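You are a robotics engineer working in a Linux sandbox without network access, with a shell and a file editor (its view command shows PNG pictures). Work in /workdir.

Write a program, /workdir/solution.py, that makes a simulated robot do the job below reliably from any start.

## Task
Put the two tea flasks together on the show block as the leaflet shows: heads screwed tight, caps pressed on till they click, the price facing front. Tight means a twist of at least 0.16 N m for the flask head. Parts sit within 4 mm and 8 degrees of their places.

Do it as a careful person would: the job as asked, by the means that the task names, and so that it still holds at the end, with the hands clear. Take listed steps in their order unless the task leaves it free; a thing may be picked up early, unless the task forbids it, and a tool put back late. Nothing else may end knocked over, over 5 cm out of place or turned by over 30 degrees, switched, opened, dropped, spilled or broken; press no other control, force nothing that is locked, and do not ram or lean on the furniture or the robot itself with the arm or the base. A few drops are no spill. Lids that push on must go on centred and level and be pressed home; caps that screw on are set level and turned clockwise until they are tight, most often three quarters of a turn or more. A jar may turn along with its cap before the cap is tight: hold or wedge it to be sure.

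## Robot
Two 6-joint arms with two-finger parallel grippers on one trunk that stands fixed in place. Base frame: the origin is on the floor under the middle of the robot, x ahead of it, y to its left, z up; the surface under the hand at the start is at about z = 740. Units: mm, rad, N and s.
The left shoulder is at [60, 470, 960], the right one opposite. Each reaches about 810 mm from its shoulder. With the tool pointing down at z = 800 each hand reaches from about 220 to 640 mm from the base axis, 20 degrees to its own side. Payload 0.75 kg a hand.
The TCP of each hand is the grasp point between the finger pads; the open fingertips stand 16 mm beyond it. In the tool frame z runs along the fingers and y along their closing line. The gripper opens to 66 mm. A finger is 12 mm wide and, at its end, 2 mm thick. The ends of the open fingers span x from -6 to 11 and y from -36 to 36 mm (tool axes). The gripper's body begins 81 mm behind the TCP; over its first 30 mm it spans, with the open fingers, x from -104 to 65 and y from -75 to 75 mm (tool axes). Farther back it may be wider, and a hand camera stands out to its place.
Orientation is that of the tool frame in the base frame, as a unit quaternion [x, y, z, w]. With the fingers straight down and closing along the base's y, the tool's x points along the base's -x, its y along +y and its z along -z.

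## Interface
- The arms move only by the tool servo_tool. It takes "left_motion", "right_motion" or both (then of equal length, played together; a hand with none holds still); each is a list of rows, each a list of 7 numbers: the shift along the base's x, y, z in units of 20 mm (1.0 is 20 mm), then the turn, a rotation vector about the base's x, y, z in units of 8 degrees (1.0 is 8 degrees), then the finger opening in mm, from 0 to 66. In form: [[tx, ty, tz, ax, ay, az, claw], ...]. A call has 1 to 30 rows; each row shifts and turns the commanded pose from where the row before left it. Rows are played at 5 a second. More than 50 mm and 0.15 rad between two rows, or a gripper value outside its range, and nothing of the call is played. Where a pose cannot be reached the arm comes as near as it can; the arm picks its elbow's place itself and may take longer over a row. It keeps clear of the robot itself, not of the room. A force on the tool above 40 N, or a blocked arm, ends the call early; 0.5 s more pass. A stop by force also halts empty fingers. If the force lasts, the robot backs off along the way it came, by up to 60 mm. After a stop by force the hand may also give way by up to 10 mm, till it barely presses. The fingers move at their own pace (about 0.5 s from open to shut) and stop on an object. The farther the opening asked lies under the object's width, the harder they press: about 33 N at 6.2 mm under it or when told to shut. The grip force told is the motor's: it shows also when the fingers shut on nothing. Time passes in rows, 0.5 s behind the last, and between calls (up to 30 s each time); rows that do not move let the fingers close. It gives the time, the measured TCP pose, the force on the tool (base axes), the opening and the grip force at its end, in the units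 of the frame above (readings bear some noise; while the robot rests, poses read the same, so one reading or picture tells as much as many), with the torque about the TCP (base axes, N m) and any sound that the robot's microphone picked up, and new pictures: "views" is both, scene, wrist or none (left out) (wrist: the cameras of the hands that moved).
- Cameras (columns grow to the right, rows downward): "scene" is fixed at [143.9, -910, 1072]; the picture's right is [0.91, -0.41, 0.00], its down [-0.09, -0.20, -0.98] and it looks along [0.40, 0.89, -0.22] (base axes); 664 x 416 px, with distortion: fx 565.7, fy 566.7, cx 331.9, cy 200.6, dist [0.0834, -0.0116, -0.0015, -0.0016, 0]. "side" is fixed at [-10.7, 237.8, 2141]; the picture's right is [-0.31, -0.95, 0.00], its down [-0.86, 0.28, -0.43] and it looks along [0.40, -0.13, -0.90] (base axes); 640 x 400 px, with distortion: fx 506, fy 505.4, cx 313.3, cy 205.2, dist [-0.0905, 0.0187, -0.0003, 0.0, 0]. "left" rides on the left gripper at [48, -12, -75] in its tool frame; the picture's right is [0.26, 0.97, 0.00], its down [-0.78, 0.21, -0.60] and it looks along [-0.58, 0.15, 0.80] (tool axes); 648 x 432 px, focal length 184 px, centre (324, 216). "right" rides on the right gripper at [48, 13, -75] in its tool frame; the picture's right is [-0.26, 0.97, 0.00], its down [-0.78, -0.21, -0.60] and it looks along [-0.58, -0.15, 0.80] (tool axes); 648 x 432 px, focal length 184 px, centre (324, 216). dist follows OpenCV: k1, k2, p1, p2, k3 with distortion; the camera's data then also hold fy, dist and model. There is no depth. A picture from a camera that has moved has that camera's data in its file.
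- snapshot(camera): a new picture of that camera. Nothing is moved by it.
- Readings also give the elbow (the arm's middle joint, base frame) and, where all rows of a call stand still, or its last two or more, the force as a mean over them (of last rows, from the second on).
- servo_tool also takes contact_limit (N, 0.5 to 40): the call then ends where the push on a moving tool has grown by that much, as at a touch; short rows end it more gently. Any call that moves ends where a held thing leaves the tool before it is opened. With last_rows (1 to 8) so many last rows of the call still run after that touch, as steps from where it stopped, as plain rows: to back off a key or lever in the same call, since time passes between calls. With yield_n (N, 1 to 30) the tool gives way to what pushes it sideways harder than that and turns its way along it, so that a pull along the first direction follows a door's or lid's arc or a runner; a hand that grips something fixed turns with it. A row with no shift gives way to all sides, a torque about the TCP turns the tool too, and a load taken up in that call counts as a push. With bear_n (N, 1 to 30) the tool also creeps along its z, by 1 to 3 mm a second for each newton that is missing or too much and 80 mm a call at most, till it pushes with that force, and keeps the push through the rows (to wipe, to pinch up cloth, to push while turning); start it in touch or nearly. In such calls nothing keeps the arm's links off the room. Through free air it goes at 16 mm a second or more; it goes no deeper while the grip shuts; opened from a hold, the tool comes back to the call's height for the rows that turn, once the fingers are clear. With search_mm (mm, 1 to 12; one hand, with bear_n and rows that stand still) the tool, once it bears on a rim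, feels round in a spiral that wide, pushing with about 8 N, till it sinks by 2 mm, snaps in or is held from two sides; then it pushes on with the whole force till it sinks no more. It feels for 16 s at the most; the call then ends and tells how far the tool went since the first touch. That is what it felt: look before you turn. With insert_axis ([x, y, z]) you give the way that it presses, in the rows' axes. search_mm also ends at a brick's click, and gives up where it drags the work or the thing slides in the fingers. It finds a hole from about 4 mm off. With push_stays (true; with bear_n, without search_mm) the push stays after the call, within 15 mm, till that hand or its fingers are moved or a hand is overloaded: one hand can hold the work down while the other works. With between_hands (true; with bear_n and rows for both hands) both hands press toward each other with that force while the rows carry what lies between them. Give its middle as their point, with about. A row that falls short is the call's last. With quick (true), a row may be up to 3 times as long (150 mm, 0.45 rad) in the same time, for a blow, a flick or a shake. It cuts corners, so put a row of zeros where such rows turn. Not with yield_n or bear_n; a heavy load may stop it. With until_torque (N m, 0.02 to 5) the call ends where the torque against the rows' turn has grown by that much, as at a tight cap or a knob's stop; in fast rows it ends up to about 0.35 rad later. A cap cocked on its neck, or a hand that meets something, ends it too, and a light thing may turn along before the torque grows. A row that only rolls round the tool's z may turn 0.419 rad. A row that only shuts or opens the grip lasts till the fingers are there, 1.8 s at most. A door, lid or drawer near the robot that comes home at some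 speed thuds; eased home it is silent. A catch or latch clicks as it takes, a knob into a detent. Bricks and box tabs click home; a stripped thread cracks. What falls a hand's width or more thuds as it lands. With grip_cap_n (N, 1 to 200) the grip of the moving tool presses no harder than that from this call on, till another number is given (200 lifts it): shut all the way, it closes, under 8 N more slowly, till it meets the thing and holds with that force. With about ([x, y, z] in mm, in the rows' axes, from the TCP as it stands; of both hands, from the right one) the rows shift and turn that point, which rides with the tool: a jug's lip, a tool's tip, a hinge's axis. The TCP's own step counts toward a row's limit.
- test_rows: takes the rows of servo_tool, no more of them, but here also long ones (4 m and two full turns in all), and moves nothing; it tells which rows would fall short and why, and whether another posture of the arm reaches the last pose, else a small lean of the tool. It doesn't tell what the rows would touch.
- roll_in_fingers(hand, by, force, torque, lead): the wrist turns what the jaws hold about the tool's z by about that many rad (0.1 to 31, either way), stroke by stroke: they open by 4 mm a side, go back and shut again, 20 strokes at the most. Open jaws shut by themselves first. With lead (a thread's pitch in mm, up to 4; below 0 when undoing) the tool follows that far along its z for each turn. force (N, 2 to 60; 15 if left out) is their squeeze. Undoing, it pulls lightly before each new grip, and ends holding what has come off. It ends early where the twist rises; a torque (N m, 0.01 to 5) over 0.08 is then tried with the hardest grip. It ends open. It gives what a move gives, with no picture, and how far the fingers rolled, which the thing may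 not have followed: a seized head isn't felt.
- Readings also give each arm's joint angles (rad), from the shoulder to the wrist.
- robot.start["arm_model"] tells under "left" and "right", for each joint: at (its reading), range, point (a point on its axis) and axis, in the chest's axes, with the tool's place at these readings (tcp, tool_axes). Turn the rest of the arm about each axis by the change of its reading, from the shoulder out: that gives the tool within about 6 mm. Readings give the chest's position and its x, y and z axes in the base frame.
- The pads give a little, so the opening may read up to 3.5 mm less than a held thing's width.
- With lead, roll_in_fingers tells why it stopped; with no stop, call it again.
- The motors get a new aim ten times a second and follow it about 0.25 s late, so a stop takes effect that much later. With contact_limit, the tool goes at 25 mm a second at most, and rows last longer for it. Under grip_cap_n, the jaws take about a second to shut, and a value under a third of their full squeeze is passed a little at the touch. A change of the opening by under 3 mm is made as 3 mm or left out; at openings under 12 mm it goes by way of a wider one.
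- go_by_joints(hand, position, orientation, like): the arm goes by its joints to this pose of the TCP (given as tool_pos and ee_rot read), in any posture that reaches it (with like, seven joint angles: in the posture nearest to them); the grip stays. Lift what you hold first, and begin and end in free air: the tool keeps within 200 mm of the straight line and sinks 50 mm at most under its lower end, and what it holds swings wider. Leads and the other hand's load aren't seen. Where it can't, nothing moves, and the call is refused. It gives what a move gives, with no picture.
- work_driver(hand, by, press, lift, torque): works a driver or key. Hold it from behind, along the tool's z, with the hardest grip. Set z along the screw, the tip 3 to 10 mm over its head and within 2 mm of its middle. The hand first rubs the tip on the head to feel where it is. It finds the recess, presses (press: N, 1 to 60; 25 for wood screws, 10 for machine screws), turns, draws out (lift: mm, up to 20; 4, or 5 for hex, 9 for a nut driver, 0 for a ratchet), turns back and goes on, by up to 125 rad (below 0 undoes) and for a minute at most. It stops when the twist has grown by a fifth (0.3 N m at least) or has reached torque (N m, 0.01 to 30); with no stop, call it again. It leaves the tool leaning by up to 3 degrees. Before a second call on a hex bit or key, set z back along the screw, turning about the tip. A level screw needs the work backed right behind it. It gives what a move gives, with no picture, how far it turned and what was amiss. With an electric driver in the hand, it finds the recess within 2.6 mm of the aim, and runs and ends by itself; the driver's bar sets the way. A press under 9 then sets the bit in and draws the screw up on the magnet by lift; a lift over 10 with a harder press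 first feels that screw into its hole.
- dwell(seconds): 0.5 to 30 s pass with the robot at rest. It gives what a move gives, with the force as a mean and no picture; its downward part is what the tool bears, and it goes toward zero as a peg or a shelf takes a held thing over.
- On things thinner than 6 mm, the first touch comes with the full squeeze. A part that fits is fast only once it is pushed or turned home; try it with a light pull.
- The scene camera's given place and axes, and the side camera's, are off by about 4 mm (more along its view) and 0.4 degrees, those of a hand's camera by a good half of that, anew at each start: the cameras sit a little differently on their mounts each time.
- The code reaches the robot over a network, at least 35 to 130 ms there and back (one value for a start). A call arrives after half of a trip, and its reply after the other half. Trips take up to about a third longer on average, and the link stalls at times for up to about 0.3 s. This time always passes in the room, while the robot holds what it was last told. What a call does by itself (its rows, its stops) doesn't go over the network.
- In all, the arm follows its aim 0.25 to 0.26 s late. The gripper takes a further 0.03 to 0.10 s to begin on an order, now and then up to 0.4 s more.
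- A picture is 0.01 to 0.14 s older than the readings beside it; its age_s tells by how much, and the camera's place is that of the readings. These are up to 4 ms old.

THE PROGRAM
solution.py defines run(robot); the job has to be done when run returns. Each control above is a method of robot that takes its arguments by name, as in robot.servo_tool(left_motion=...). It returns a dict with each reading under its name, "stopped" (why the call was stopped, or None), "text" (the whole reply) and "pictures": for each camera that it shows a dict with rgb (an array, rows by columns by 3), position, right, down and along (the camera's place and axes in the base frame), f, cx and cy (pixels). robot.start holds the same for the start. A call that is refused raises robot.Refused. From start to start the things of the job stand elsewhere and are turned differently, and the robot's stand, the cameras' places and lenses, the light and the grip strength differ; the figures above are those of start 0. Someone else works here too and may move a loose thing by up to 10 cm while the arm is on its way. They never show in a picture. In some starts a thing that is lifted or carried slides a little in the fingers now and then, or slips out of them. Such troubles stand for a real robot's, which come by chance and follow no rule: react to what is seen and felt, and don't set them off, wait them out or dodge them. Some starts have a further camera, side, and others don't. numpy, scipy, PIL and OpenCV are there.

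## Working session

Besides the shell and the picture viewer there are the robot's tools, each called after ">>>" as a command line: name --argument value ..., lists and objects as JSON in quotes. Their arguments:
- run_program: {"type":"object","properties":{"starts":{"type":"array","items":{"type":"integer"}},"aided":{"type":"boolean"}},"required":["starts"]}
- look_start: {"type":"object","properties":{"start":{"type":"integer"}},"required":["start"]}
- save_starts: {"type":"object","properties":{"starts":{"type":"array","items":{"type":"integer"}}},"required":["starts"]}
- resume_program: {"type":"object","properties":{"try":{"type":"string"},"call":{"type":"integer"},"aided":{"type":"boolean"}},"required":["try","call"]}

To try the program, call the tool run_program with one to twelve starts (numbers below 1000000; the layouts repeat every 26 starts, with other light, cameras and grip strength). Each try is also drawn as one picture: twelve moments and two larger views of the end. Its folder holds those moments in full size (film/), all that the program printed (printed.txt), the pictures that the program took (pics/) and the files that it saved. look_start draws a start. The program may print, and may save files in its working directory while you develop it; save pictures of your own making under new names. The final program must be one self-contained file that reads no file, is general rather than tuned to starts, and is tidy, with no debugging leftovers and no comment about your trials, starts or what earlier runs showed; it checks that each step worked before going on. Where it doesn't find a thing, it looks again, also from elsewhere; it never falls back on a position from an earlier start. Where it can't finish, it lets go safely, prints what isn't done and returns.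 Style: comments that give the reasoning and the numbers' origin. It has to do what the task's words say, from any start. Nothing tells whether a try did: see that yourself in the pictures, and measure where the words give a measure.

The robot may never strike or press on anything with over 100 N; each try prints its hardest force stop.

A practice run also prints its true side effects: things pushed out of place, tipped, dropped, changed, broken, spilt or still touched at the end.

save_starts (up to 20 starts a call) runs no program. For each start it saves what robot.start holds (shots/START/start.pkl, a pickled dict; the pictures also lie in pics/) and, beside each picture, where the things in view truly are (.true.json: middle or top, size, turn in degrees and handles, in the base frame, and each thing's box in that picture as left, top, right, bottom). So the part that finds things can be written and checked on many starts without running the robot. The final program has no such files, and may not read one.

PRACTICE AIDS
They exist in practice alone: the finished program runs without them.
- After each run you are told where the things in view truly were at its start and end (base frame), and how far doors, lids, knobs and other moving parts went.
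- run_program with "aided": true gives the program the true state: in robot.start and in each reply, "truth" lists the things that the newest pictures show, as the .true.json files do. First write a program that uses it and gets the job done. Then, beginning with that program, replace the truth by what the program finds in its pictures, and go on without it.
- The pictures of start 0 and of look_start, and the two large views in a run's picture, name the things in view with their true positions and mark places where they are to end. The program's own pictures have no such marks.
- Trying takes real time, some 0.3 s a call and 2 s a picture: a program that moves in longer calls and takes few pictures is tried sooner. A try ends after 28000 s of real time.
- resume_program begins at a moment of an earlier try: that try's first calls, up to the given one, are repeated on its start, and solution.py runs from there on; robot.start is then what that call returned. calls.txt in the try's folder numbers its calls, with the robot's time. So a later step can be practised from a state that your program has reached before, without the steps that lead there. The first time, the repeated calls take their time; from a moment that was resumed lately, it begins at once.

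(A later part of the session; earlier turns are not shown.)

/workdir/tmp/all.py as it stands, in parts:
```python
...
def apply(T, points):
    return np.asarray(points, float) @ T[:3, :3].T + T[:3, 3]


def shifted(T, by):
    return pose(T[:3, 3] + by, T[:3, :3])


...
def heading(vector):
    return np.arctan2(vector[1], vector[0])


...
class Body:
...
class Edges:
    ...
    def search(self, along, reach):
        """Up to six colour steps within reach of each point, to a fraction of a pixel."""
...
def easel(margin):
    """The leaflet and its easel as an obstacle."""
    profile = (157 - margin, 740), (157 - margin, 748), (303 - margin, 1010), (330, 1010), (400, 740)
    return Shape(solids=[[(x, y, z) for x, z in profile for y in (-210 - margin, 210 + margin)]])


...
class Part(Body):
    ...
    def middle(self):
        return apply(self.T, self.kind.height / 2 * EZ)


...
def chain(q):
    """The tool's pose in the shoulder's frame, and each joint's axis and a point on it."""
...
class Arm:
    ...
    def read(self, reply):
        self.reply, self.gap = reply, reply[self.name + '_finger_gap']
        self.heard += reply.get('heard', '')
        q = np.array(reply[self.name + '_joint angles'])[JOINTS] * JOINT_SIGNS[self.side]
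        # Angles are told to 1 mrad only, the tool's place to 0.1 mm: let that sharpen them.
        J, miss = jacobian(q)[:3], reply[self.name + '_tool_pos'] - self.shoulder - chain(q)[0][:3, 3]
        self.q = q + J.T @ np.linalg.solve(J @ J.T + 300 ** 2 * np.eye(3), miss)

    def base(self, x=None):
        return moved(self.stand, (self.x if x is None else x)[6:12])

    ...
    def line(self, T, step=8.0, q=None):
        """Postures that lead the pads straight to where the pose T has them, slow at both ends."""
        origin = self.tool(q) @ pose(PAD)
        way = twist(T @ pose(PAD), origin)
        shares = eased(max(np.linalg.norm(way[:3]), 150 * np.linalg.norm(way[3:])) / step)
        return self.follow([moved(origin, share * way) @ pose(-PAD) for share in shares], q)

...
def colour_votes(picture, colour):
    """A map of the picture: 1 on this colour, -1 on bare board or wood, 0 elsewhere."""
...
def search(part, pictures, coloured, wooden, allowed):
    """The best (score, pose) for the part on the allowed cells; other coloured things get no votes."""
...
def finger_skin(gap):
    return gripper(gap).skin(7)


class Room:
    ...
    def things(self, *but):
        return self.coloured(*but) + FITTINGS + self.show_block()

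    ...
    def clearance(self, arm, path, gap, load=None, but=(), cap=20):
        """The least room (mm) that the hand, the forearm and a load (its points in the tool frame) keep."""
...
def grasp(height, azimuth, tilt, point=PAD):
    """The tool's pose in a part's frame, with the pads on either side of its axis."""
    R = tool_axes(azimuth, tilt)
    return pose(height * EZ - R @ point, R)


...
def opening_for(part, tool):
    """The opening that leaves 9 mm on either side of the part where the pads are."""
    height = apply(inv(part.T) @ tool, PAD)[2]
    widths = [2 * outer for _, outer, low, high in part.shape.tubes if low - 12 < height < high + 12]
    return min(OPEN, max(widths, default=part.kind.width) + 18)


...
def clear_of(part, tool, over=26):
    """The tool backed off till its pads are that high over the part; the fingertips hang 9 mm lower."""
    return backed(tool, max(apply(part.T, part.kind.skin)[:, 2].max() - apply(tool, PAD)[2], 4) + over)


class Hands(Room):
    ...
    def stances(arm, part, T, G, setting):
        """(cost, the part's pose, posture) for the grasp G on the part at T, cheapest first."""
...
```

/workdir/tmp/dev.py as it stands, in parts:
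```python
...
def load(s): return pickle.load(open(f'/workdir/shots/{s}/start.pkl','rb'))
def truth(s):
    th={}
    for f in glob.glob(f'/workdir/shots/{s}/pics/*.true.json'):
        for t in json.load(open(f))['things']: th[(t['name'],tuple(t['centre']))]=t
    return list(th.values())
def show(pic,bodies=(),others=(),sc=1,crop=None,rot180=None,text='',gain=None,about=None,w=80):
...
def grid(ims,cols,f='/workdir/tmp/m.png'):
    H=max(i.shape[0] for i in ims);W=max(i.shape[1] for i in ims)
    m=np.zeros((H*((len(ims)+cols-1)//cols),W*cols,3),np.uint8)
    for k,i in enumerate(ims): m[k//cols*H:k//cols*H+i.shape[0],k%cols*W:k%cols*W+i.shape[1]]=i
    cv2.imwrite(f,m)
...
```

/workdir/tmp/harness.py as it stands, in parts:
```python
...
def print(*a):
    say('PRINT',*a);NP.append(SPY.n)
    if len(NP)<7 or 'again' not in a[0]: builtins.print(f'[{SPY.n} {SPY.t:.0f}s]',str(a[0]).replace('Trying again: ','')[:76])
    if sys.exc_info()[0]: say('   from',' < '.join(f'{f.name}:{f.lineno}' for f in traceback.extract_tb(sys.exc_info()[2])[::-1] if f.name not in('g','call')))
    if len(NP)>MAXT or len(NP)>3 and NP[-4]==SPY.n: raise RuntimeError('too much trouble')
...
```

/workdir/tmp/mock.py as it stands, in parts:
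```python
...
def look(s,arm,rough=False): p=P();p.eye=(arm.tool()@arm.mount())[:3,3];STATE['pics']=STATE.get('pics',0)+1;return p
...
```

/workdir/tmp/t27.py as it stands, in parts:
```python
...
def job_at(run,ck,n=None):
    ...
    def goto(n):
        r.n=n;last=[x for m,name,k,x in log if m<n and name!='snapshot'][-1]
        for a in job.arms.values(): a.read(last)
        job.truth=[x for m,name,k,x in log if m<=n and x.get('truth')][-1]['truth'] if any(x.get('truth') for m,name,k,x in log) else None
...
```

```bash
cd /workdir; cat > tmp/sg.py <<'EOF'
import pickle,sys,glob,re,numpy as np
for run in sys.argv[1:]:
    d=glob.glob(f'/workdir/runs/{run}*')[0];log=pickle.load(open(d+'/log.pkl','rb'));L=open(d+'/dev.txt').read().split('\n')
    n0=[int(m[1]) for l in L if (m:=re.match(r"\[(\d+) .*== price sign  \['",l))]
    if not n0: continue
    o=[];last=None
    for n,w,k,x in log:
        T={t['name']:t for t in x.get('truth') or []}
        if n>n0[0] and w=='snapshot' and 'price sign' in T and 'show block' in T:
            s,b=T['price sign'],T['show block'];c=np.subtract(s['centre'],b['centre'])
            v=f"{c[0]:.1f},{c[1]:.1f},z{s['foot_top_z'][0]:.0f},t{s['tilt']},y{s['yaw']-b['yaw']:.0f}"
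            if v!=last:o.append(f'{n}:'+v)
            last=v
    print(run,*o[1:])
EOF
python3 tmp/sg.py 028_start52 028_start54 028_start55 028_start56 028_start59 028_start62 027_start27 027_start36; python3 - <<'EOF'
import pickle,glob
log=pickle.load(open('/workdir/runs/028_start52/log.pkl','rb'))
print([t for t in [x for n,w,k,x in log if x.get('truth') and n==737+1][0]['truth'] if t['name'] in('price sign','show block')])
EOF
ls runs/028_start52/pics | tail -5; sed -n 1,40p tmp/dev.py
```

```text
028_start52 722:-43.0,0.0,z777,t1,y-2 727:-45.0,0.0,z775,t2,y-2 732:-44.0,0.0,z776,t1,y-1 738:-43.0,-1.0,z768,t5,y-1 741:-41.0,-2.0,z767,t8,y-1 743:-40.0,-1.0,z764,t12,y0 746:-40.0,-1.0,z765,t13,y0 749:-40.0,0.0,z764,t10,y0 752:-45.0,0.0,z760,t2,y0
028_start54 709:-41.0,0.0,z779,t3,y-1 714:-45.0,1.0,z774,t3,y-2 719:-45.0,-1.0,z774,t3,y-2 725:-43.0,0.0,z769,t3,y-2 728:-42.0,-1.0,z769,t6,y-1 731:-39.0,-1.0,z767,t13,y0 733:-38.0,-2.0,z766,t17,y-1 736:-38.0,0.0,z766,t19,y-1 739:-35.0,-1.0,z766,t24,y-1 742:-45.0,-1.0,z760,t0,y0
028_start55 691:-43.0,0.0,z777,t2,y1 693:-43.0,0.0,z765,t3,y0 695:-43.0,0.0,z760,t3,y0
028_start56 731:-42.0,-1.0,z777,t1,y0 736:-43.0,-1.0,z778,t1,y0 741:-44.0,0.0,z775,t1,y0 743:-44.0,-1.0,z763,t2,y0 745:-44.0,-1.0,z760,t2,y0 748:-44.0,-1.0,z760,t3,y0
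028_start59 744:-44.0,1.0,z777,t1,y0 749:-44.0,0.0,z776,t2,y0 751:-44.0,1.0,z765,t2,y0 753:-44.0,0.0,z760,t2,y0 756:-45.0,0.0,z760,t0,y0
028_start62 906:-45.0,-3.0,z773,t2,y1 911:-43.0,-2.0,z776,t2,y1 916:-42.0,-1.0,z777,t2,y1 922:-43.0,0.0,z766,t4,y0 924:-43.0,0.0,z761,t4,y0 927:-43.0,0.0,z760,t5,y0
027_start27 1235:-41.0,0.0,z778,t4,y1 1237:-43.0,1.0,z778,t3,y1 1239:-43.0,2.0,z767,t4,y1 1241:-43.0,1.0,z764,t3,y1 1243:-43.0,2.0,z761,t3,y1 1246:-43.0,1.0,z760,t5,y0
027_start36 1387:-45.0,-3.0,z780,t2,y1 1394:-45.0,-1.0,z780,t2,y1 1401:-46.0,-2.0,z778,t2,y1 1406:-45.0,1.0,z769,t1,y2 1408:-45.0,1.0,z768,t1,y2 1411:-47.0,-3.0,z796,t4,y1 1413:-46.0,-2.0,z777,t2,y1 1420:-47.0,-3.0,z775,t1,y2 1425:-45.0,-1.0,z777,t2,y3 1427:-45.0,-1.0,z769,t1,y3 1429:-44.0,-1.0,z769,t3,y2 1432:-43.0,-1.0,z799,t5,y2 1434:-46.0,-2.0,z778,t3,y2 1441:-45.0,-2.0,z776,t3,y1 1443:-45.0,0.0,z780,t2,y2 1448:-44.0,-1.0,z769,t2,y2 1453:-44.0,-1.0,z797,t5,y2 1455:-43.0,0.0,z779,t3,y2 1461:-46.0,-1.0,z777,t2,y2 1463:-44.0,-1.0,z768,t1,y2 1465:-44.0,0.0,z768,t2,y1 1468:-47.0,-1.0,z798,t4,y1 1470:-46.0,-1.0,z777,t3,y1 1477:-44.0,-2.0,z778,t3,y1 1484:-46.0,-1.0,z778,t5,y2 1489:-47.0,1.0,z770,t6,y3 1491:-46.0,1.0,z769,t4,y3 1494:-45.0,0.0,z799,t1,y2 1496:-45.0,-2.0,z778,t3,y1 1501:-44.0,-1.0,z777,t4,y2 1503:-43.0,-1.0,z769,t3,y2 1505:-43.0,-1.0,z769,t4,y2 1508:-44.0,0.0,z800,t3,y2 1510:-46.0,-3.0,z778,t3,y2 1517:-46.0,-1.0,z775,t3,y2 1524:-47.0,-1.0,z775,t1,y3 1532:-45.0,1.0,z771,t1,y4 1534:-44.0,2.0,z771,t2,y4 1537:-45.0,-2.0,z797,t2,y2 1539:-44.0,-2.0,z776,t3,y1 1546:-46.0,-1.0,z776,t3,y1 1553:-46.0,0.0,z776,t3,y2 1561:-45.0,1.0,z769,t1,y2 1566:-46.0,-2.0,z795,t2,y2 1568:-43.0,-2.0,z780,t2,y2 1573:-45.0,-1.0,z777,t3,y2 1575:-41.0,-1.0,z769,t8,y-2 1577:-41.0,1.0,z768,t9,y-1 1580:-44.0,-1.0,z799,t7,y-1 1582:-43.0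,2.0,z777,t6,y0 1589:-42.0,-1.0,z776,t6,y1 1591:-41.0,1.0,z768,t9,y1 1593:-41.0,1.0,z763,t9,y0 1595:-41.0,0.0,z763,t9,y0 1597:-43.0,1.0,z760,t5,y0 1600:-42.0,1.0,z760,t5,y0
[{'name': 'price sign', 'centre': [532.0, -1.0, 792.0], 'size': [58.0, 3.0, 48.0], 'yaw': -91.0, 'tilt': 5, 'foot_top_z': [768.0, 816.0]}, {'name': 'show block', 'centre': [575.0, 0.0, 760.0], 'size': [230.0, 125.0, 24.0], 'yaw': -90.0, 'tilt': 0, 'foot_top_z': [748.0, 772.0]}]
880_right.png
883_left.json
883_left.png
886_right.json
886_right.png
import glob,pickle,time,sys,json
for _f in sorted(glob.glob('/workdir/src/[a-z]_*.py')): exec(compile(open(_f).read(),_f,'exec'))
np.set_printoptions(precision=2,suppress=True,linewidth=170)
def load(s): return pickle.load(open(f'/workdir/shots/{s}/start.pkl','rb'))
def truth(s):
    th={}
    for f in glob.glob(f'/workdir/shots/{s}/pics/*.true.json'):
        for t in json.load(open(f))['things']: th[(t['name'],tuple(t['centre']))]=t
    return list(th.values())
def show(pic,bodies=(),others=(),sc=1,crop=None,rot180=None,text='',gain=None,about=None,w=80):
    im=pic.rgb[...,::-1]; gain=gain or 200/np.percentile(im,97)
    im=cv2.resize(np.clip(255*(im*gain/255)**.8,0,255).astype(np.uint8),None,fx=sc,fy=sc,interpolation=cv2.INTER_CUBIC)
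    if len(bodies):
        e=Edges(pic,bodies,others,3); s=e.support()
        for (u,v),k in zip(e.uv,s): cv2.circle(im,(int((u+.5)*sc),int((v+.5)*sc)),1 if sc>1.9 else 0,(255,0,255) if k>.3 else (0,0,255),-1)
    if about is not None:
        u,v=pic.project(np.array(about,float)).clip(w,pic.size-w).astype(int); crop=(u-w,v-w,u+w,v+w)
    if crop: im=im[int(crop[1]*sc):int(crop[3]*sc),int(crop[0]*sc):int(crop[2]*sc)]
    if rot180 is None: rot180=pic.dist is None
    im=(im[::-1,::-1] if rot180 else im).copy()
    cv2.putText(im,str(text),(3,14),0,.45,(0,255,255)); return im
def grid(ims,cols,f='/workdir/tmp/m.png'):
    H=max(i.shape[0] for i in ims);W=max(i.shape[1] for i in ims)
    m=np.zeros((H*((len(ims)+cols-1)//cols),W*cols,3),np.uint8)
    for k,i in enumerate(ims): m[k//cols*H:k//cols*H+i.shape[0],k%cols*W:k%cols*W+i.shape[1]]=i
    cv2.imwrite(f,m)
def toolpose(r,h): return pose(r[h+'_tool_pos'],Rotation.from_quat(r[h+'_ee_rot']).as_matrix())
def run_pic(run,n):
    d=glob.glob(f'/workdir/runs/{run}*')[0]
    ns=[int(l.split()[0]) for l in open(d+'/calls.txt') if 'snapshot' in l]
    fs=sorted([f for f in glob.glob(d+'/pics/*.png') if not f.split('/')[-1].startswith('000')],key=lambda f:int(f.split('/')[-1].split('_')[0]))
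    f=fs[ns.index(n)-len(ns)]; j=json.load(open(f[:-4]+'.json')); j['rgb']=cv2.imread(f)[...,::-1]
    return j
```

```bash
cd /workdir; sed -n '/== left strainer/,$p' runs/028_start60/dev.txt | grep -v "from \|seated" | cut -c1-170 | head -24; echo; sed -n '/== right strainer/,/== left head/p' runs/028_start62/dev.txt | grep -v "from \|seated\|False 0.[01]" | cut -c1-190 | head -70
```

```text
[199 382s] == left strainer  [] pics 71
[200 386s] PRINT Trying again: the left strainer cannot be taken where it lies.
[200 386s] == left strainer  [] pics 71
[202 397s]  spot left strainer True 0.68/53 e-t [37.9  3.   1.4] tilt 85/84 z729
[202 397s] == left strainer  [] pics 72
[202 397s] PRINT Trying again: the left strainer cannot be taken where it lies.
[202 397s] == left strainer  [] pics 72
[204 403s]  spot left strainer True 0.59/88 e-t [-10.9   2.2   3.4] tilt 85/84 z729
[204 403s] == left strainer  [] pics 73
[204 403s] PRINT Trying again: the left strainer cannot be taken where it lies.
[204 403s] == left strainer  [] pics 73
[206 429s]  spot left strainer True 0.55/75 e-t [-37.    1.4  14.5] tilt 27/84 z729
[206 429s] == left strainer  [] pics 74
[206 429s]  plan left left strainer to [ 15.3  58.6 851.6] cost 2.6 tilt 75 world tilt 48 az 4 [-3.3 10.8  8.8  6.4  5.2 -8.5]
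[208 437s]  rest left strainer False 0.32/12 e-t [-37.    1.4  14.5] tilt 27/84 z729
[208 437s]  spot left strainer False 0.30/112 
[209 441s] == left strainer  [] pics 75
[211 446s]  spot left strainer False 0.48/63 
[213 450s]  spot left strainer False 0.40/50 
[215 456s]  spot left strainer False 0.37/136 
[217 466s]  spot left strainer False 0.34/148 
[219 477s]  spot left strainer False 0.36/148 
[221 489s]  spot left strainer False 0.33/136 
[223 502s]  spot left strainer False 0.33/88 

[269 462s] == right strainer  [] pics 86
[270 466s] PRINT Trying again: the right strainer cannot be taken where it lies.
[270 466s] == right strainer  [] pics 86
[272 477s]  spot right strainer True 0.70/38 e-t [34.7  3.5  0.8] tilt 84/85 z728
[272 477s] == right strainer  [] pics 87
[272 477s] PRINT Trying again: the right strainer cannot be taken where it lies.
[272 477s] == right strainer  [] pics 87
[274 481s]  spot right strainer True 0.55/37 e-t [-30.8  -8.2   6.6] tilt 0/85 z728
[274 481s] == right strainer  [] pics 88
[274 481s]  plan right right strainer to [ 18.9 -61.1 851.6] cost 0.1 tilt 40 world tilt 40 az 10 [ 2.4 10.4  8.9 -1.2  5.   1. ]
[276 488s]  rest right strainer False 0.29/12 e-t [-30.8  -8.2   6.6] tilt 0/85 z728
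[276 488s]  spot right strainer False 0.35/38 
[276 488s] == right strainer  [] pics 89
[278 494s]  spot right strainer False 0.46/13 
[282 502s]  spot right strainer False 0.38/28 
[284 508s]  spot right strainer False 0.23/76 
[286 516s]  spot right strainer False 0.23/76 
[288 525s]  spot right strainer False 0.39/76 
[290 535s]  spot right strainer False 0.44/88 
[293 544s]  spot right strainer False 0.44/148 
[295 552s]  spot right strainer False 0.42/124 
[297 562s]  spot right strainer False 0.36/124 
[299 571s]  spot right strainer False 0.39/136 
[301 581s]  spot right strainer False 0.36/136 
[303 593s]  spot right strainer False 0.35/136 
[305 606s]  spot right strainer False 0.29/112 
[305 606s]  spot right strainer True 0.37/148 e-t [ 248.1  191.2 -112.6] tilt 0/0 z852
[305 606s] == right strainer  [] pics 103
[306 634s] PRINT Trying again: the right strainer cannot be taken where it lies.
[306 634s] == right strainer  [] pics 103
[312 645s]  spot right strainer False 0.46/40 
[314 652s]  spot right strainer False 0.38/88 
[316 661s]  spot right strainer False 0.22/76 
[318 670s]  spot right strainer False 0.39/76 
[320 681s]  spot right strainer False 0.22/64 
[323 689s]  spot right strainer False 0.44/124 
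[325 698s]  spot right strainer False 0.41/75 
[327 706s]  spot right strainer False 0.35/75 
[329 715s]  spot right strainer False 0.32/136 
[331 727s]  spot right strainer False 0.32/136 
[333 739s]  spot right strainer False 0.29/136 
[335 752s]  spot right strainer False 0.30/124 
[335 752s]  spot right strainer True 0.32/136 e-t [ 247.8  230.3 -112. ] tilt 0/0 z852
[335 752s] == right strainer  [] pics 117
[336 783s] PRINT Trying again: the right strainer cannot be taken where it lies.
[336 783s] == right strainer  [] pics 117
[338 786s]  spot right strainer False 0.48/13 
[342 794s]  spot right strainer False 0.46/52 
[344 801s]  spot right strainer False 0.40/88 
[346 810s]  spot right strainer False 0.23/76 
[348 820s]  spot right strainer False 0.37/76 
[350 830s]  spot right strainer False 0.35/88 
[353 839s]  spot right strainer False 0.42/124 
[355 848s]  spot right strainer False 0.38/75 
[357 856s]  spot right strainer False 0.37/99 
[359 865s]  spot right strainer False 0.32/136 
[361 877s]  spot right strainer False 0.32/136 
[363 889s]  spot right strainer False 0.32/124 
[365 901s] == right strainer  [] pics 131
[366 905s]  plan right right strainer to [ 18.9 -61.1 851.6] cost 2.4 tilt 45 world tilt 40 az -20 [ 7.9  8.8  8.4 -7.  11.1 13.2]
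[368 911s]  rest right strainer True 0.63/7 e-t [  -3.8 -117.2   -9.4] tilt 10/0 z852
[370 914s]  rest right strainer True 0.62/1 e-t [  -2.2 -118.4  -10.8] tilt 9/0 z852
[373 922s]   settle 3 [-0.2  0.1 -0.5] [ 0.1 -0.  -0.2]
[375 923s]  rest right strainer True 0.62/24 e-t [  -1.7 -118.9  -10.7] tilt 10/0 z852
[379 934s]  held raised 0.80/0 gap 22.6 pad [ 2.2  1.1 51.5] e-t [   0.1 -118.8   42.5] tilt 10/0 z852
[379 934s] PRINT Trying again: the right strainer is not in the fingers.
[383 943s] == right strainer  [] pics 135
[385 944s]  spot right strainer True 0.65/30 e-t [ 6.1  1.  -3.6] tilt 89/85 z728
[385 944s] == right strainer  [] pics 136
[385 944s] PRINT Trying again: the right strainer cannot be taken where it lies.
```

```bash
cd /workdir; sed -n '/^\[385 944s\] PRINT/,/== left head/p' runs/028_start62/dev.txt | grep -v "from \|False 0.[01]" | cut -c1-190 | head -36; grep "spot.*strainer" runs/028_start6[02]/dev.txt | grep "\[2[0-9] " | cut -c1-150; cat > tmp/t37.py <<'EOF'
exec(open('/workdir/tmp/t27.py').read().split("if __name__")[0])
ims=[]
for run,ck,side,ns in (('028_start60',199,1,(202,208)),('028_start62',269,-1,(272,276))):
    job=job_at(run,ck);d=glob.glob(f'/workdir/runs/{run}*')[0];job.leaflet=Body(easel(3),pickle.load(open(f'{d}/ck/{ck}.pkl','rb'))['leaflet'])
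    p=job.parts[STRAINER,side];arm=job.arms[side]
    print(p.middle,p.T[:3,2],'dist',np.linalg.norm(p.middle[:2]-arm.base()[:2,3]),'dir',heading(p.middle-arm.base()[:3,3])/DEG,'axis',heading(p.T[:3,2])/DEG,job.leaflet.T[:3,3])
    for n in ns:
        job.goto(n);pic=job.look(arm);ims.append(show(pic,[p],[],sc=3,about=p.middle,w=70))
grid(ims,4)
EOF
python3 tmp/t37.py
```

```text
[385 944s] PRINT Trying again: the right strainer cannot be taken where it lies.
[385 944s] == right strainer  [] pics 136
[387 956s]  spot right strainer True 0.71/38 e-t [38.1  2.9  0.1] tilt 85/85 z728
[387 956s] == right strainer  [] pics 137
[387 956s] PRINT Trying again: the right strainer cannot be taken where it lies.
[387 956s] == right strainer  [] pics 137
[389 961s]  spot right strainer True 0.63/29 e-t [-11.6  -1.9   2. ] tilt 85/85 z728
[389 961s] == right strainer  [] pics 138
[389 961s]  plan right right strainer to [-272.5  -61.7  756.2] cost 1.9 tilt 130 world tilt 45 az -1 [ 3.  11.3  8.6 -5.6  4.3  6.8]
[389 961s]  plan right right strainer to [ 18.9 -61.1 851.6] cost 1.5 tilt 70 world tilt 16 az 60 [10.1  9.1 11.3 -0.5 13.7 -0.7]
[389 961s]  plan right right strainer to [-260.   -65.   756.2] cost 2.0 tilt 130 world tilt 45 az -1 [ 3.  11.3  8.6 -5.6  4.3  6.8]
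[389 961s]  plan right right strainer to [ 18.9 -61.1 851.6] cost 1.5 tilt 70 world tilt 16 az 90 [10.8  8.7 12.1 -1.7 13.  -4.7]
[389 961s]  plan right right strainer to [-247.5  -61.7  756.2] cost 2.2 tilt 130 world tilt 45 az -1 [ 3.  11.3  8.6 -5.6  4.3  6.8]
[389 961s]  plan right right strainer to [ 18.9 -61.1 851.6] cost 1.4 tilt 55 world tilt 31 az -240 [12.2  9.2 12.  -4.5 13.9 -7.6]
[389 961s]  plan right right strainer to [-238.3  -52.5  756.2] cost 3.5 tilt 130 world tilt 45 az -1 [ 3.  11.3  8.6 -5.6  4.3  6.8]
[389 961s]  plan right right strainer to [ 18.9 -61.1 851.6] cost 5.1 tilt 75 world tilt 14 az -209 [ 11.3   7.6  14.3  -2.2  11.4 -14.5]
[389 961s]  plan right right strainer to [-260.   -15.   756.2] cost 7.0 tilt 125 world tilt 41 az -0 [ 2.4 11.4  8.1 -0.9  4.7  3.1]
[389 961s]  plan right right strainer to [ 18.9 -61.1 851.6] cost 1.2 tilt 45 world tilt 41 az -90 [ 7.3  5.4 21.5 16.3  5.   7.2]
[389 961s]  plan right right strainer to [-272.5  -18.3  756.2] cost 2.4 tilt 130 world tilt 45 az -1 [ 3.  11.3  8.6 -5.6  4.3  6.8]
[389 961s]  plan right right strainer to [ 18.9 -61.1 851.6] cost 1.1 tilt 45 world tilt 41 az -60 [ 6.4  6.7 18.3  9.8  8.5  8.8]
[389 961s]  plan right right strainer to [ -65.  -280.   764.2] cost 1.6 tilt 130 world tilt 45 az -1 [ 3.  11.3  8.6 -5.6  4.3  6.8]
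[389 961s]  plan right right strainer to [ 18.9 -61.1 851.6] cost 1.8 tilt 70 world tilt 16 az 0 [ 2.6 10.4  8.5  0.3 15.1  2.2]
[389 961s]  plan right right strainer to [ -61.7 -292.5  764.2] cost 1.6 tilt 130 world tilt 45 az -1 [ 3.  11.3  8.6 -5.6  4.3  6.8]
[389 961s]  plan right right strainer to [ 18.9 -61.1 851.6] cost 1.9 tilt 75 world tilt 11 az 30 [ 3.3  9.6 10.  -0.8 13.6 -2.1]
[389 961s]  plan right right strainer to [ -52.5 -301.7  764.2] cost 2.9 tilt 130 world tilt 45 az -1 [ 3.  11.3  8.6 -5.6  4.3  6.8]
[389 961s]  plan right right strainer to [ 18.9 -61.1 851.6] cost 1.6 tilt 70 world tilt 16 az 60 [ 4.1  9.6 10.  -2.1 13.9 -6.3]
[389 961s]  plan right right strainer to [ -40.  -305.   764.2] cost 2.1 tilt 130 world tilt 45 az -1 [ 3.  11.3  8.6 -5.6  4.3  6.8]
[389 961s]  plan right right strainer to [ 18.9 -61.1 851.6] cost 1.6 tilt 55 world tilt 31 az 90 [ 5.4  9.6 10.8 -5.  14.  -9.2]
[389 961s]  plan right right strainer to [ -27.5 -301.7  764.2] cost 2.2 tilt 130 world tilt 45 az -1 [ 3.  11.3  8.6 -5.6  4.3  6.8]
[389 961s]  plan right right strainer to [ 18.9 -61.1 851.6] cost 0.6 tilt 45 world tilt 41 az -240 [  6.3   8.1  14.8  -8.5  10.9 -10.1]
[391 997s]  rest right strainer True 0.70/3 e-t [-1.5 -1.7 -0.1] tilt 87/85 z728
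[391 997s] == right strainer  [] pics 139
[391 997s]  plan right right strainer to [-272.5  -61.7  756.2] cost 8.1 tilt 135 world tilt 49 az -5 [ 2.8 11.5  8.8 -5.2  3.   8.1]
[391 997s]  plan right right strainer to [ 18.9 -61.1 851.6] cost 1.5 tilt 70 world tilt 16 az 60 [10.1  9.2 11.2 -0.5 13.7 -0.7]
[391 997s]  plan right right strainer to [-260.   -65.   756.2] cost 6.2 tilt 135 world tilt 49 az -5 [ 2.8 11.5  8.8 -5.2  3.   8.1]
[391 997s]  plan right right strainer to [ 18.9 -61.1 851.6] cost 1.5 tilt 70 world tilt 16 az 90 [10.8  8.7 12.1 -1.7 13.  -4.7]
runs/028_start60/dev.txt:[20 40s]  spot left strainer True 0.71/64 e-t [-0.2  1.  -0.3] tilt 82/84 z729
runs/028_start60/dev.txt:[20 40s]  spot right strainer True 0.67/1 e-t [-0.3  0.2 -0.3] tilt 0/0 z748
runs/028_start62/dev.txt:[20 39s]  spot left strainer True 0.74/1 e-t [-0.7 -0.   0.5] tilt 0/0 z748
runs/028_start62/dev.txt:[20 39s]  spot right strainer True 0.70/41 e-t [ 1.8 -0.3 -2.3] tilt 82/85 z728
[194.33 342.01 757.66] [ 0.99 -0.07  0.13] dist 738.5963556761706 dir -13.742586695034419 axis -4.163062252703814 [-1.15 -1.05 -0.  ]
[ 201.31 -260.25  755.65] [ 0.99 -0.07  0.14] dist 734.9560908315071 dir 12.734633654500453 axis -4.289091068188824 [ 6.95 17.94 -0.  ]
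```

View /workdir/tmp/m.png

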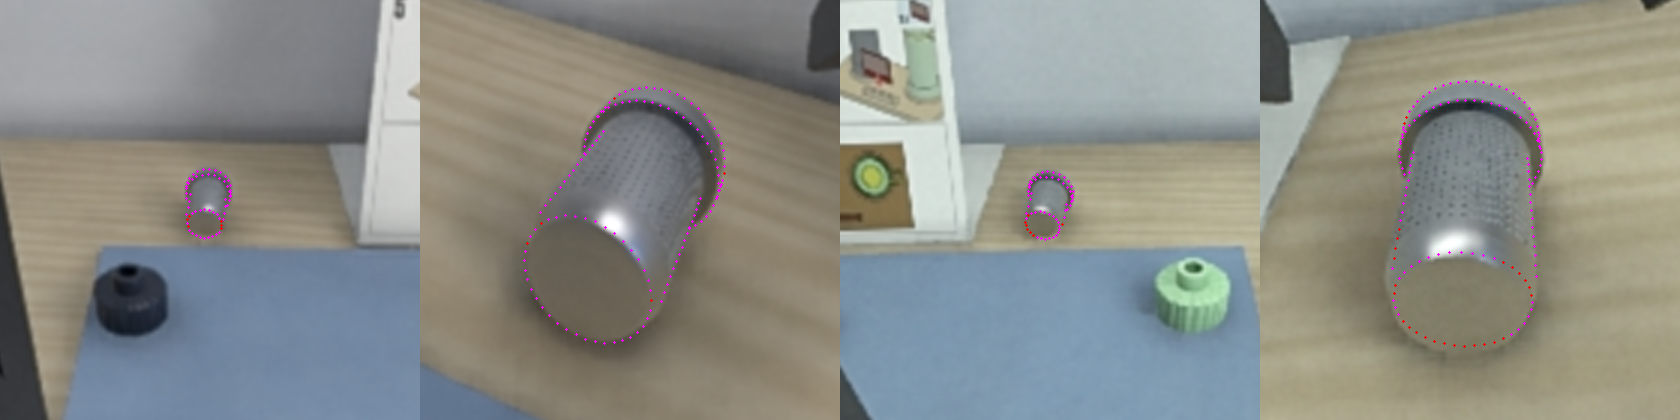

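```bash
cd /workdir; cat > tmp/t38.py <<'EOF'
exec(open('/workdir/tmp/t27.py').read().split("if __name__")[0])
for run,ck,side in (('028_start60',199,1),('028_start62',269,-1)):
    job=job_at(run,ck);d=glob.glob(f'/workdir/runs/{run}*')[0];job.leaflet=Body(easel(3),pickle.load(open(f'{d}/ck/{ck}.pkl','rb'))['leaflet'])
    part=job.parts[STRAINER,side];arm=job.arms[side];print(run,arm.x[:6]/DEG,arm.base()[:3,3])
    for h in (15,8):
      for tilt in range(115,150,5):
        G=grasp(h,0,tilt*DEG);o=[]
        for cost,T,q in job.stances(arm,part,part.T,G,False)[:2]:
            there,tool=part.at(T),arm.tool(q);opening=opening_for(there,tool)
            ways=[arm.line(end,25,q) for end in (clear_of(there,tool),shifted(tool,(STACK[part.kind][2]+25)*EZ))]
            hand=apply(tool,np.vstack([finger_skin(round(opening)),PALM_SKIN]))
            o.append(f"c{cost:.1f} reach {np.linalg.norm(chain(q)[2][3]):.0f} q2 {q[1]:.2f} ways {[int(w is not None) for w in ways]} room {job.clearance(arm,[q],opening,but=[part],cap=10):.1f} palm z {apply(tool,PALM_SKIN)[:,2].min():.0f} tip z {apply(tool,finger_skin(round(opening)))[:,2].min():.0f}")
        print(h,tilt,*o,sep=' | ')
EOF
python3 tmp/t38.py; cat > tmp/t39.py <<'EOF'
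exec(open('/workdir/tmp/dev.py').read())
for s in range(26):
    th=truth(s);sg=[t for t in th if t['name']=='price sign'][0]['centre']
    for t in th:
        if t['name'] in('tea strainer','flask head','tea flask','flask boot','spout cap'):
            c=np.array(t['centre']);side=np.sign(c[1]-sg[1]);d=np.hypot(c[0]-60,c[1]-470*side)
            if d>690 or t['tilt']>30: print(s,t['name'],c,t['tilt'],round(d),'kit',c[:2]-[sg[0]+147.5,sg[1]])
EOF
python3 tmp/t39.py
```

```text
028_start60 [-0.08 -0.48  0.27  0.93 -2.41 -2.56] [-523.13  517.47  959.45]
15 | 115
15 | 120
15 | 125
15 | 130 | c16.3 reach 580 q2 1.19 ways [1, 1] room -2.6 palm z 755 tip z 742
15 | 135 | c9.1 reach 570 q2 1.17 ways [1, 1] room -8.4 palm z 747 tip z 742 | c12.1 reach 575 q2 1.19 ways [1, 1] room -3.1 palm z 752 tip z 747
15 | 140 | c9.8 reach 566 q2 1.17 ways [1, 1] room -12.6 palm z 743 tip z 747 | c11.8 reach 562 q2 1.16 ways [1, 1] room -10.3 palm z 738 tip z 742
15 | 145 | c11.2 reach 560 q2 1.18 ways [1, 1] room -8.4 palm z 735 tip z 747 | c11.4 reach 556 q2 1.17 ways [1, 1] room -13.0 palm z 730 tip z 743
8 | 115
8 | 120
8 | 125 | c20.2 reach 584 q2 1.20 ways [1, 1] room -5.4 palm z 763 tip z 741
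8 | 130 | c5.7 reach 573 q2 1.16 ways [1, 1] room -5.5 palm z 755 tip z 741 | c10.5 reach 578 q2 1.18 ways [1, 1] room -4.1 palm z 759 tip z 746
8 | 135 | c4.5 reach 568 q2 1.16 ways [1, 1] room -4.3 palm z 751 tip z 746 | c5.1 reach 564 q2 1.14 ways [1, 1] room -9.3 palm z 746 tip z 741
8 | 140 | c4.8 reach 560 q2 1.15 ways [1, 1] room -12.4 palm z 742 tip z 746 | c6.9 reach 560 q2 1.15 ways [1, 1] room -12.4 palm z 742 tip z 746
8 | 145 | c6.0 reach 554 q2 1.15 ways [1, 1] room -9.3 palm z 734 tip z 746 | c6.1 reach 554 q2 1.15 ways [1, 1] room -9.3 palm z 734 tip z 746
028_start62 [-0.64  0.18 -0.05  1.87  0.31  1.22] [-515.57 -422.26  959.26]
15 | 115
15 | 120
15 | 125
15 | 130 | c10.5 reach 576 q2 1.18 ways [1, 1] room -0.3 palm z 752 tip z 740 | c13.1 reach 576 q2 1.18 ways [1, 1] room -0.3 palm z 752 tip z 740
15 | 135 | c7.6 reach 568 q2 1.16 ways [1, 1] room -6.3 palm z 744 tip z 740 | c9.0 reach 568 q2 1.16 ways [1, 1] room -6.3 palm z 744 tip z 740
15 | 140 | c8.0 reach 561 q2 1.16 ways [1, 1] room -7.8 palm z 735 tip z 740 | c8.5 reach 561 q2 1.16 ways [1, 1] room -7.8 palm z 735 tip z 740
15 | 145 | c8.6 reach 556 q2 1.17 ways [1, 1] room -16.2 palm z 727 tip z 741 | c10.3 reach 556 q2 1.17 ways [1, 1] room -16.2 palm z 727 tip z 741
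8 | 115
8 | 120
8 | 125 | c11.1 reach 580 q2 1.18 ways [1, 1] room -1.4 palm z 760 tip z 739 | c14.3 reach 580 q2 1.18 ways [1, 1] room -1.4 palm z 760 tip z 739
8 | 130 | c3.8 reach 570 q2 1.15 ways [1, 1] room -1.3 palm z 751 tip z 739 | c6.3 reach 570 q2 1.15 ways [1, 1] room -1.3 palm z 751 tip z 739
8 | 135 | c4.5 reach 561 q2 1.14 ways [1, 1] room -5.7 palm z 743 tip z 739 | c5.5 reach 561 q2 1.14 ways [1, 1] room -5.7 palm z 743 tip z 739
8 | 140 | c4.6 reach 555 q2 1.14 ways [1, 1] room -8.8 palm z 734 tip z 739 | c5.5 reach 555 q2 1.14 ways [1, 1] room -8.8 palm z 734 tip z 739
8 | 145 | c4.5 reach 550 q2 1.15 ways [1, 1] room -17.2 palm z 726 tip z 740 | c6.4 reach 550 q2 1.15 ways [1, 1] room -17.2 palm z 726 tip z 740
8 tea strainer [771. 298. 758.] 84 732 kit [195.5 348. ]
10 tea strainer [ 775. -310.  758.] 85 733 kit [ 199.5 -260. ]
15 tea flask [693. 150. 813.] 0 709 kit [ 67.5 200. ]
16 tea strainer [709. 229. 773.] 0 692 kit [133.5 279. ]
20 tea flask [683. 166. 813.] 0 693 kit [ 57.5 216. ]
21 tea strainer [ 535. -483.  758.] 85 475 kit [ -40.5 -483. ]
22 tea strainer [778. 350. 758.] 85 728 kit [202.5 300. ]
22 tea strainer [ 717. -256.  773.] 0 691 kit [ 141.5 -306. ]
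24 tea strainer [ 578. -427.  758.] 85 520 kit [   2.5 -477. ]
25 tea strainer [771. 358. 758.] 84 720 kit [195.5 308. ]
```

```bash
cd /workdir; python3 - <<'EOF'
import re,glob,collections
D=collections.defaultdict(list)
for f in sorted(glob.glob('/workdir/runs/028_*/dev.txt')):
    for l in open(f):
        m=re.search(r'seated (?:left |right )?(.*?) (True|False) (\S+)/(\d+) (.*)',l)
        if m:
            k=m[1].split()[-1][:2];there=k+'(' in m[5]
            if float(m[3])>.3 or there: D[m[1],there].append(m[3][1:]+('' if m[2]=='True' else 'F'))
for k,v in D.items(): print(k,*sorted(v))
EOF
cat > tmp/t40.py <<'EOF'
exec(open('/workdir/tmp/t27.py').read().split("if __name__")[0])
ims=[]
for run,ck,side,ns in (('028_start61',153,-1,(156,160)),('028_start59',181,-1,(184,186))):
    job=job_at(run,ck);p=job.parts[RING,side];arm=job.arms[side]
    for n in ns:
        job.goto(n);pic=job.look(arm);ims.append(show(pic,[p],job.things(p),sc=1.5,about=p.middle,w=130))
        v=colour_votes(pic,'yellow');pic.rgb=np.dstack([v*100+110]*3);ims.append(show(pic,sc=1.5,about=p.middle,w=130,gain=1))
grid(ims,4)
EOF
python3 tmp/t40.py
```

```text
('boot', True) .64 .70 .72 .72 .73 .74 .74 .75 .77 .79 .80 .80 .81 .83 .83 .84 .85 .85 .86 .87 .87 .87
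('flask', True) .62 .63 .63 .64 .64 .64 .66 .68 .69 .69 .71 .72 .72 .73 .73 .73 .74 .74 .74 .75 .76 .79
('carry ring', True) .73 .77 .77 .78 .78 .79 .79 .80 .81 .81 .81 .81 .82 .82 .82 .82 .82 .83 .83 .86
('strainer', True) .72 .74 .75 .76 .76 .77 .77 .77 .78 .78 .79 .80 .80 .80 .80 .85
('head', True) .52 .55F .63 .66 .68 .68F .69 .70 .70F .71 .72 .72 .72F .72F .73 .73 .73F .73F .74 .74 .74F .75 .75F .76F .76F .77 .77
('cap', True) .65 .71 .72 .73 .74 .76 .76 .77 .77 .78 .78 .79
('price sign', True) .69 .71 .72 .73 .85 .87
('strainer', False) .31F .33F .33F .34F .34F .36F .36F .36F .37F .38F .39F .39F .40F .45F .46F .47F .48F .48F .49F .53F
```

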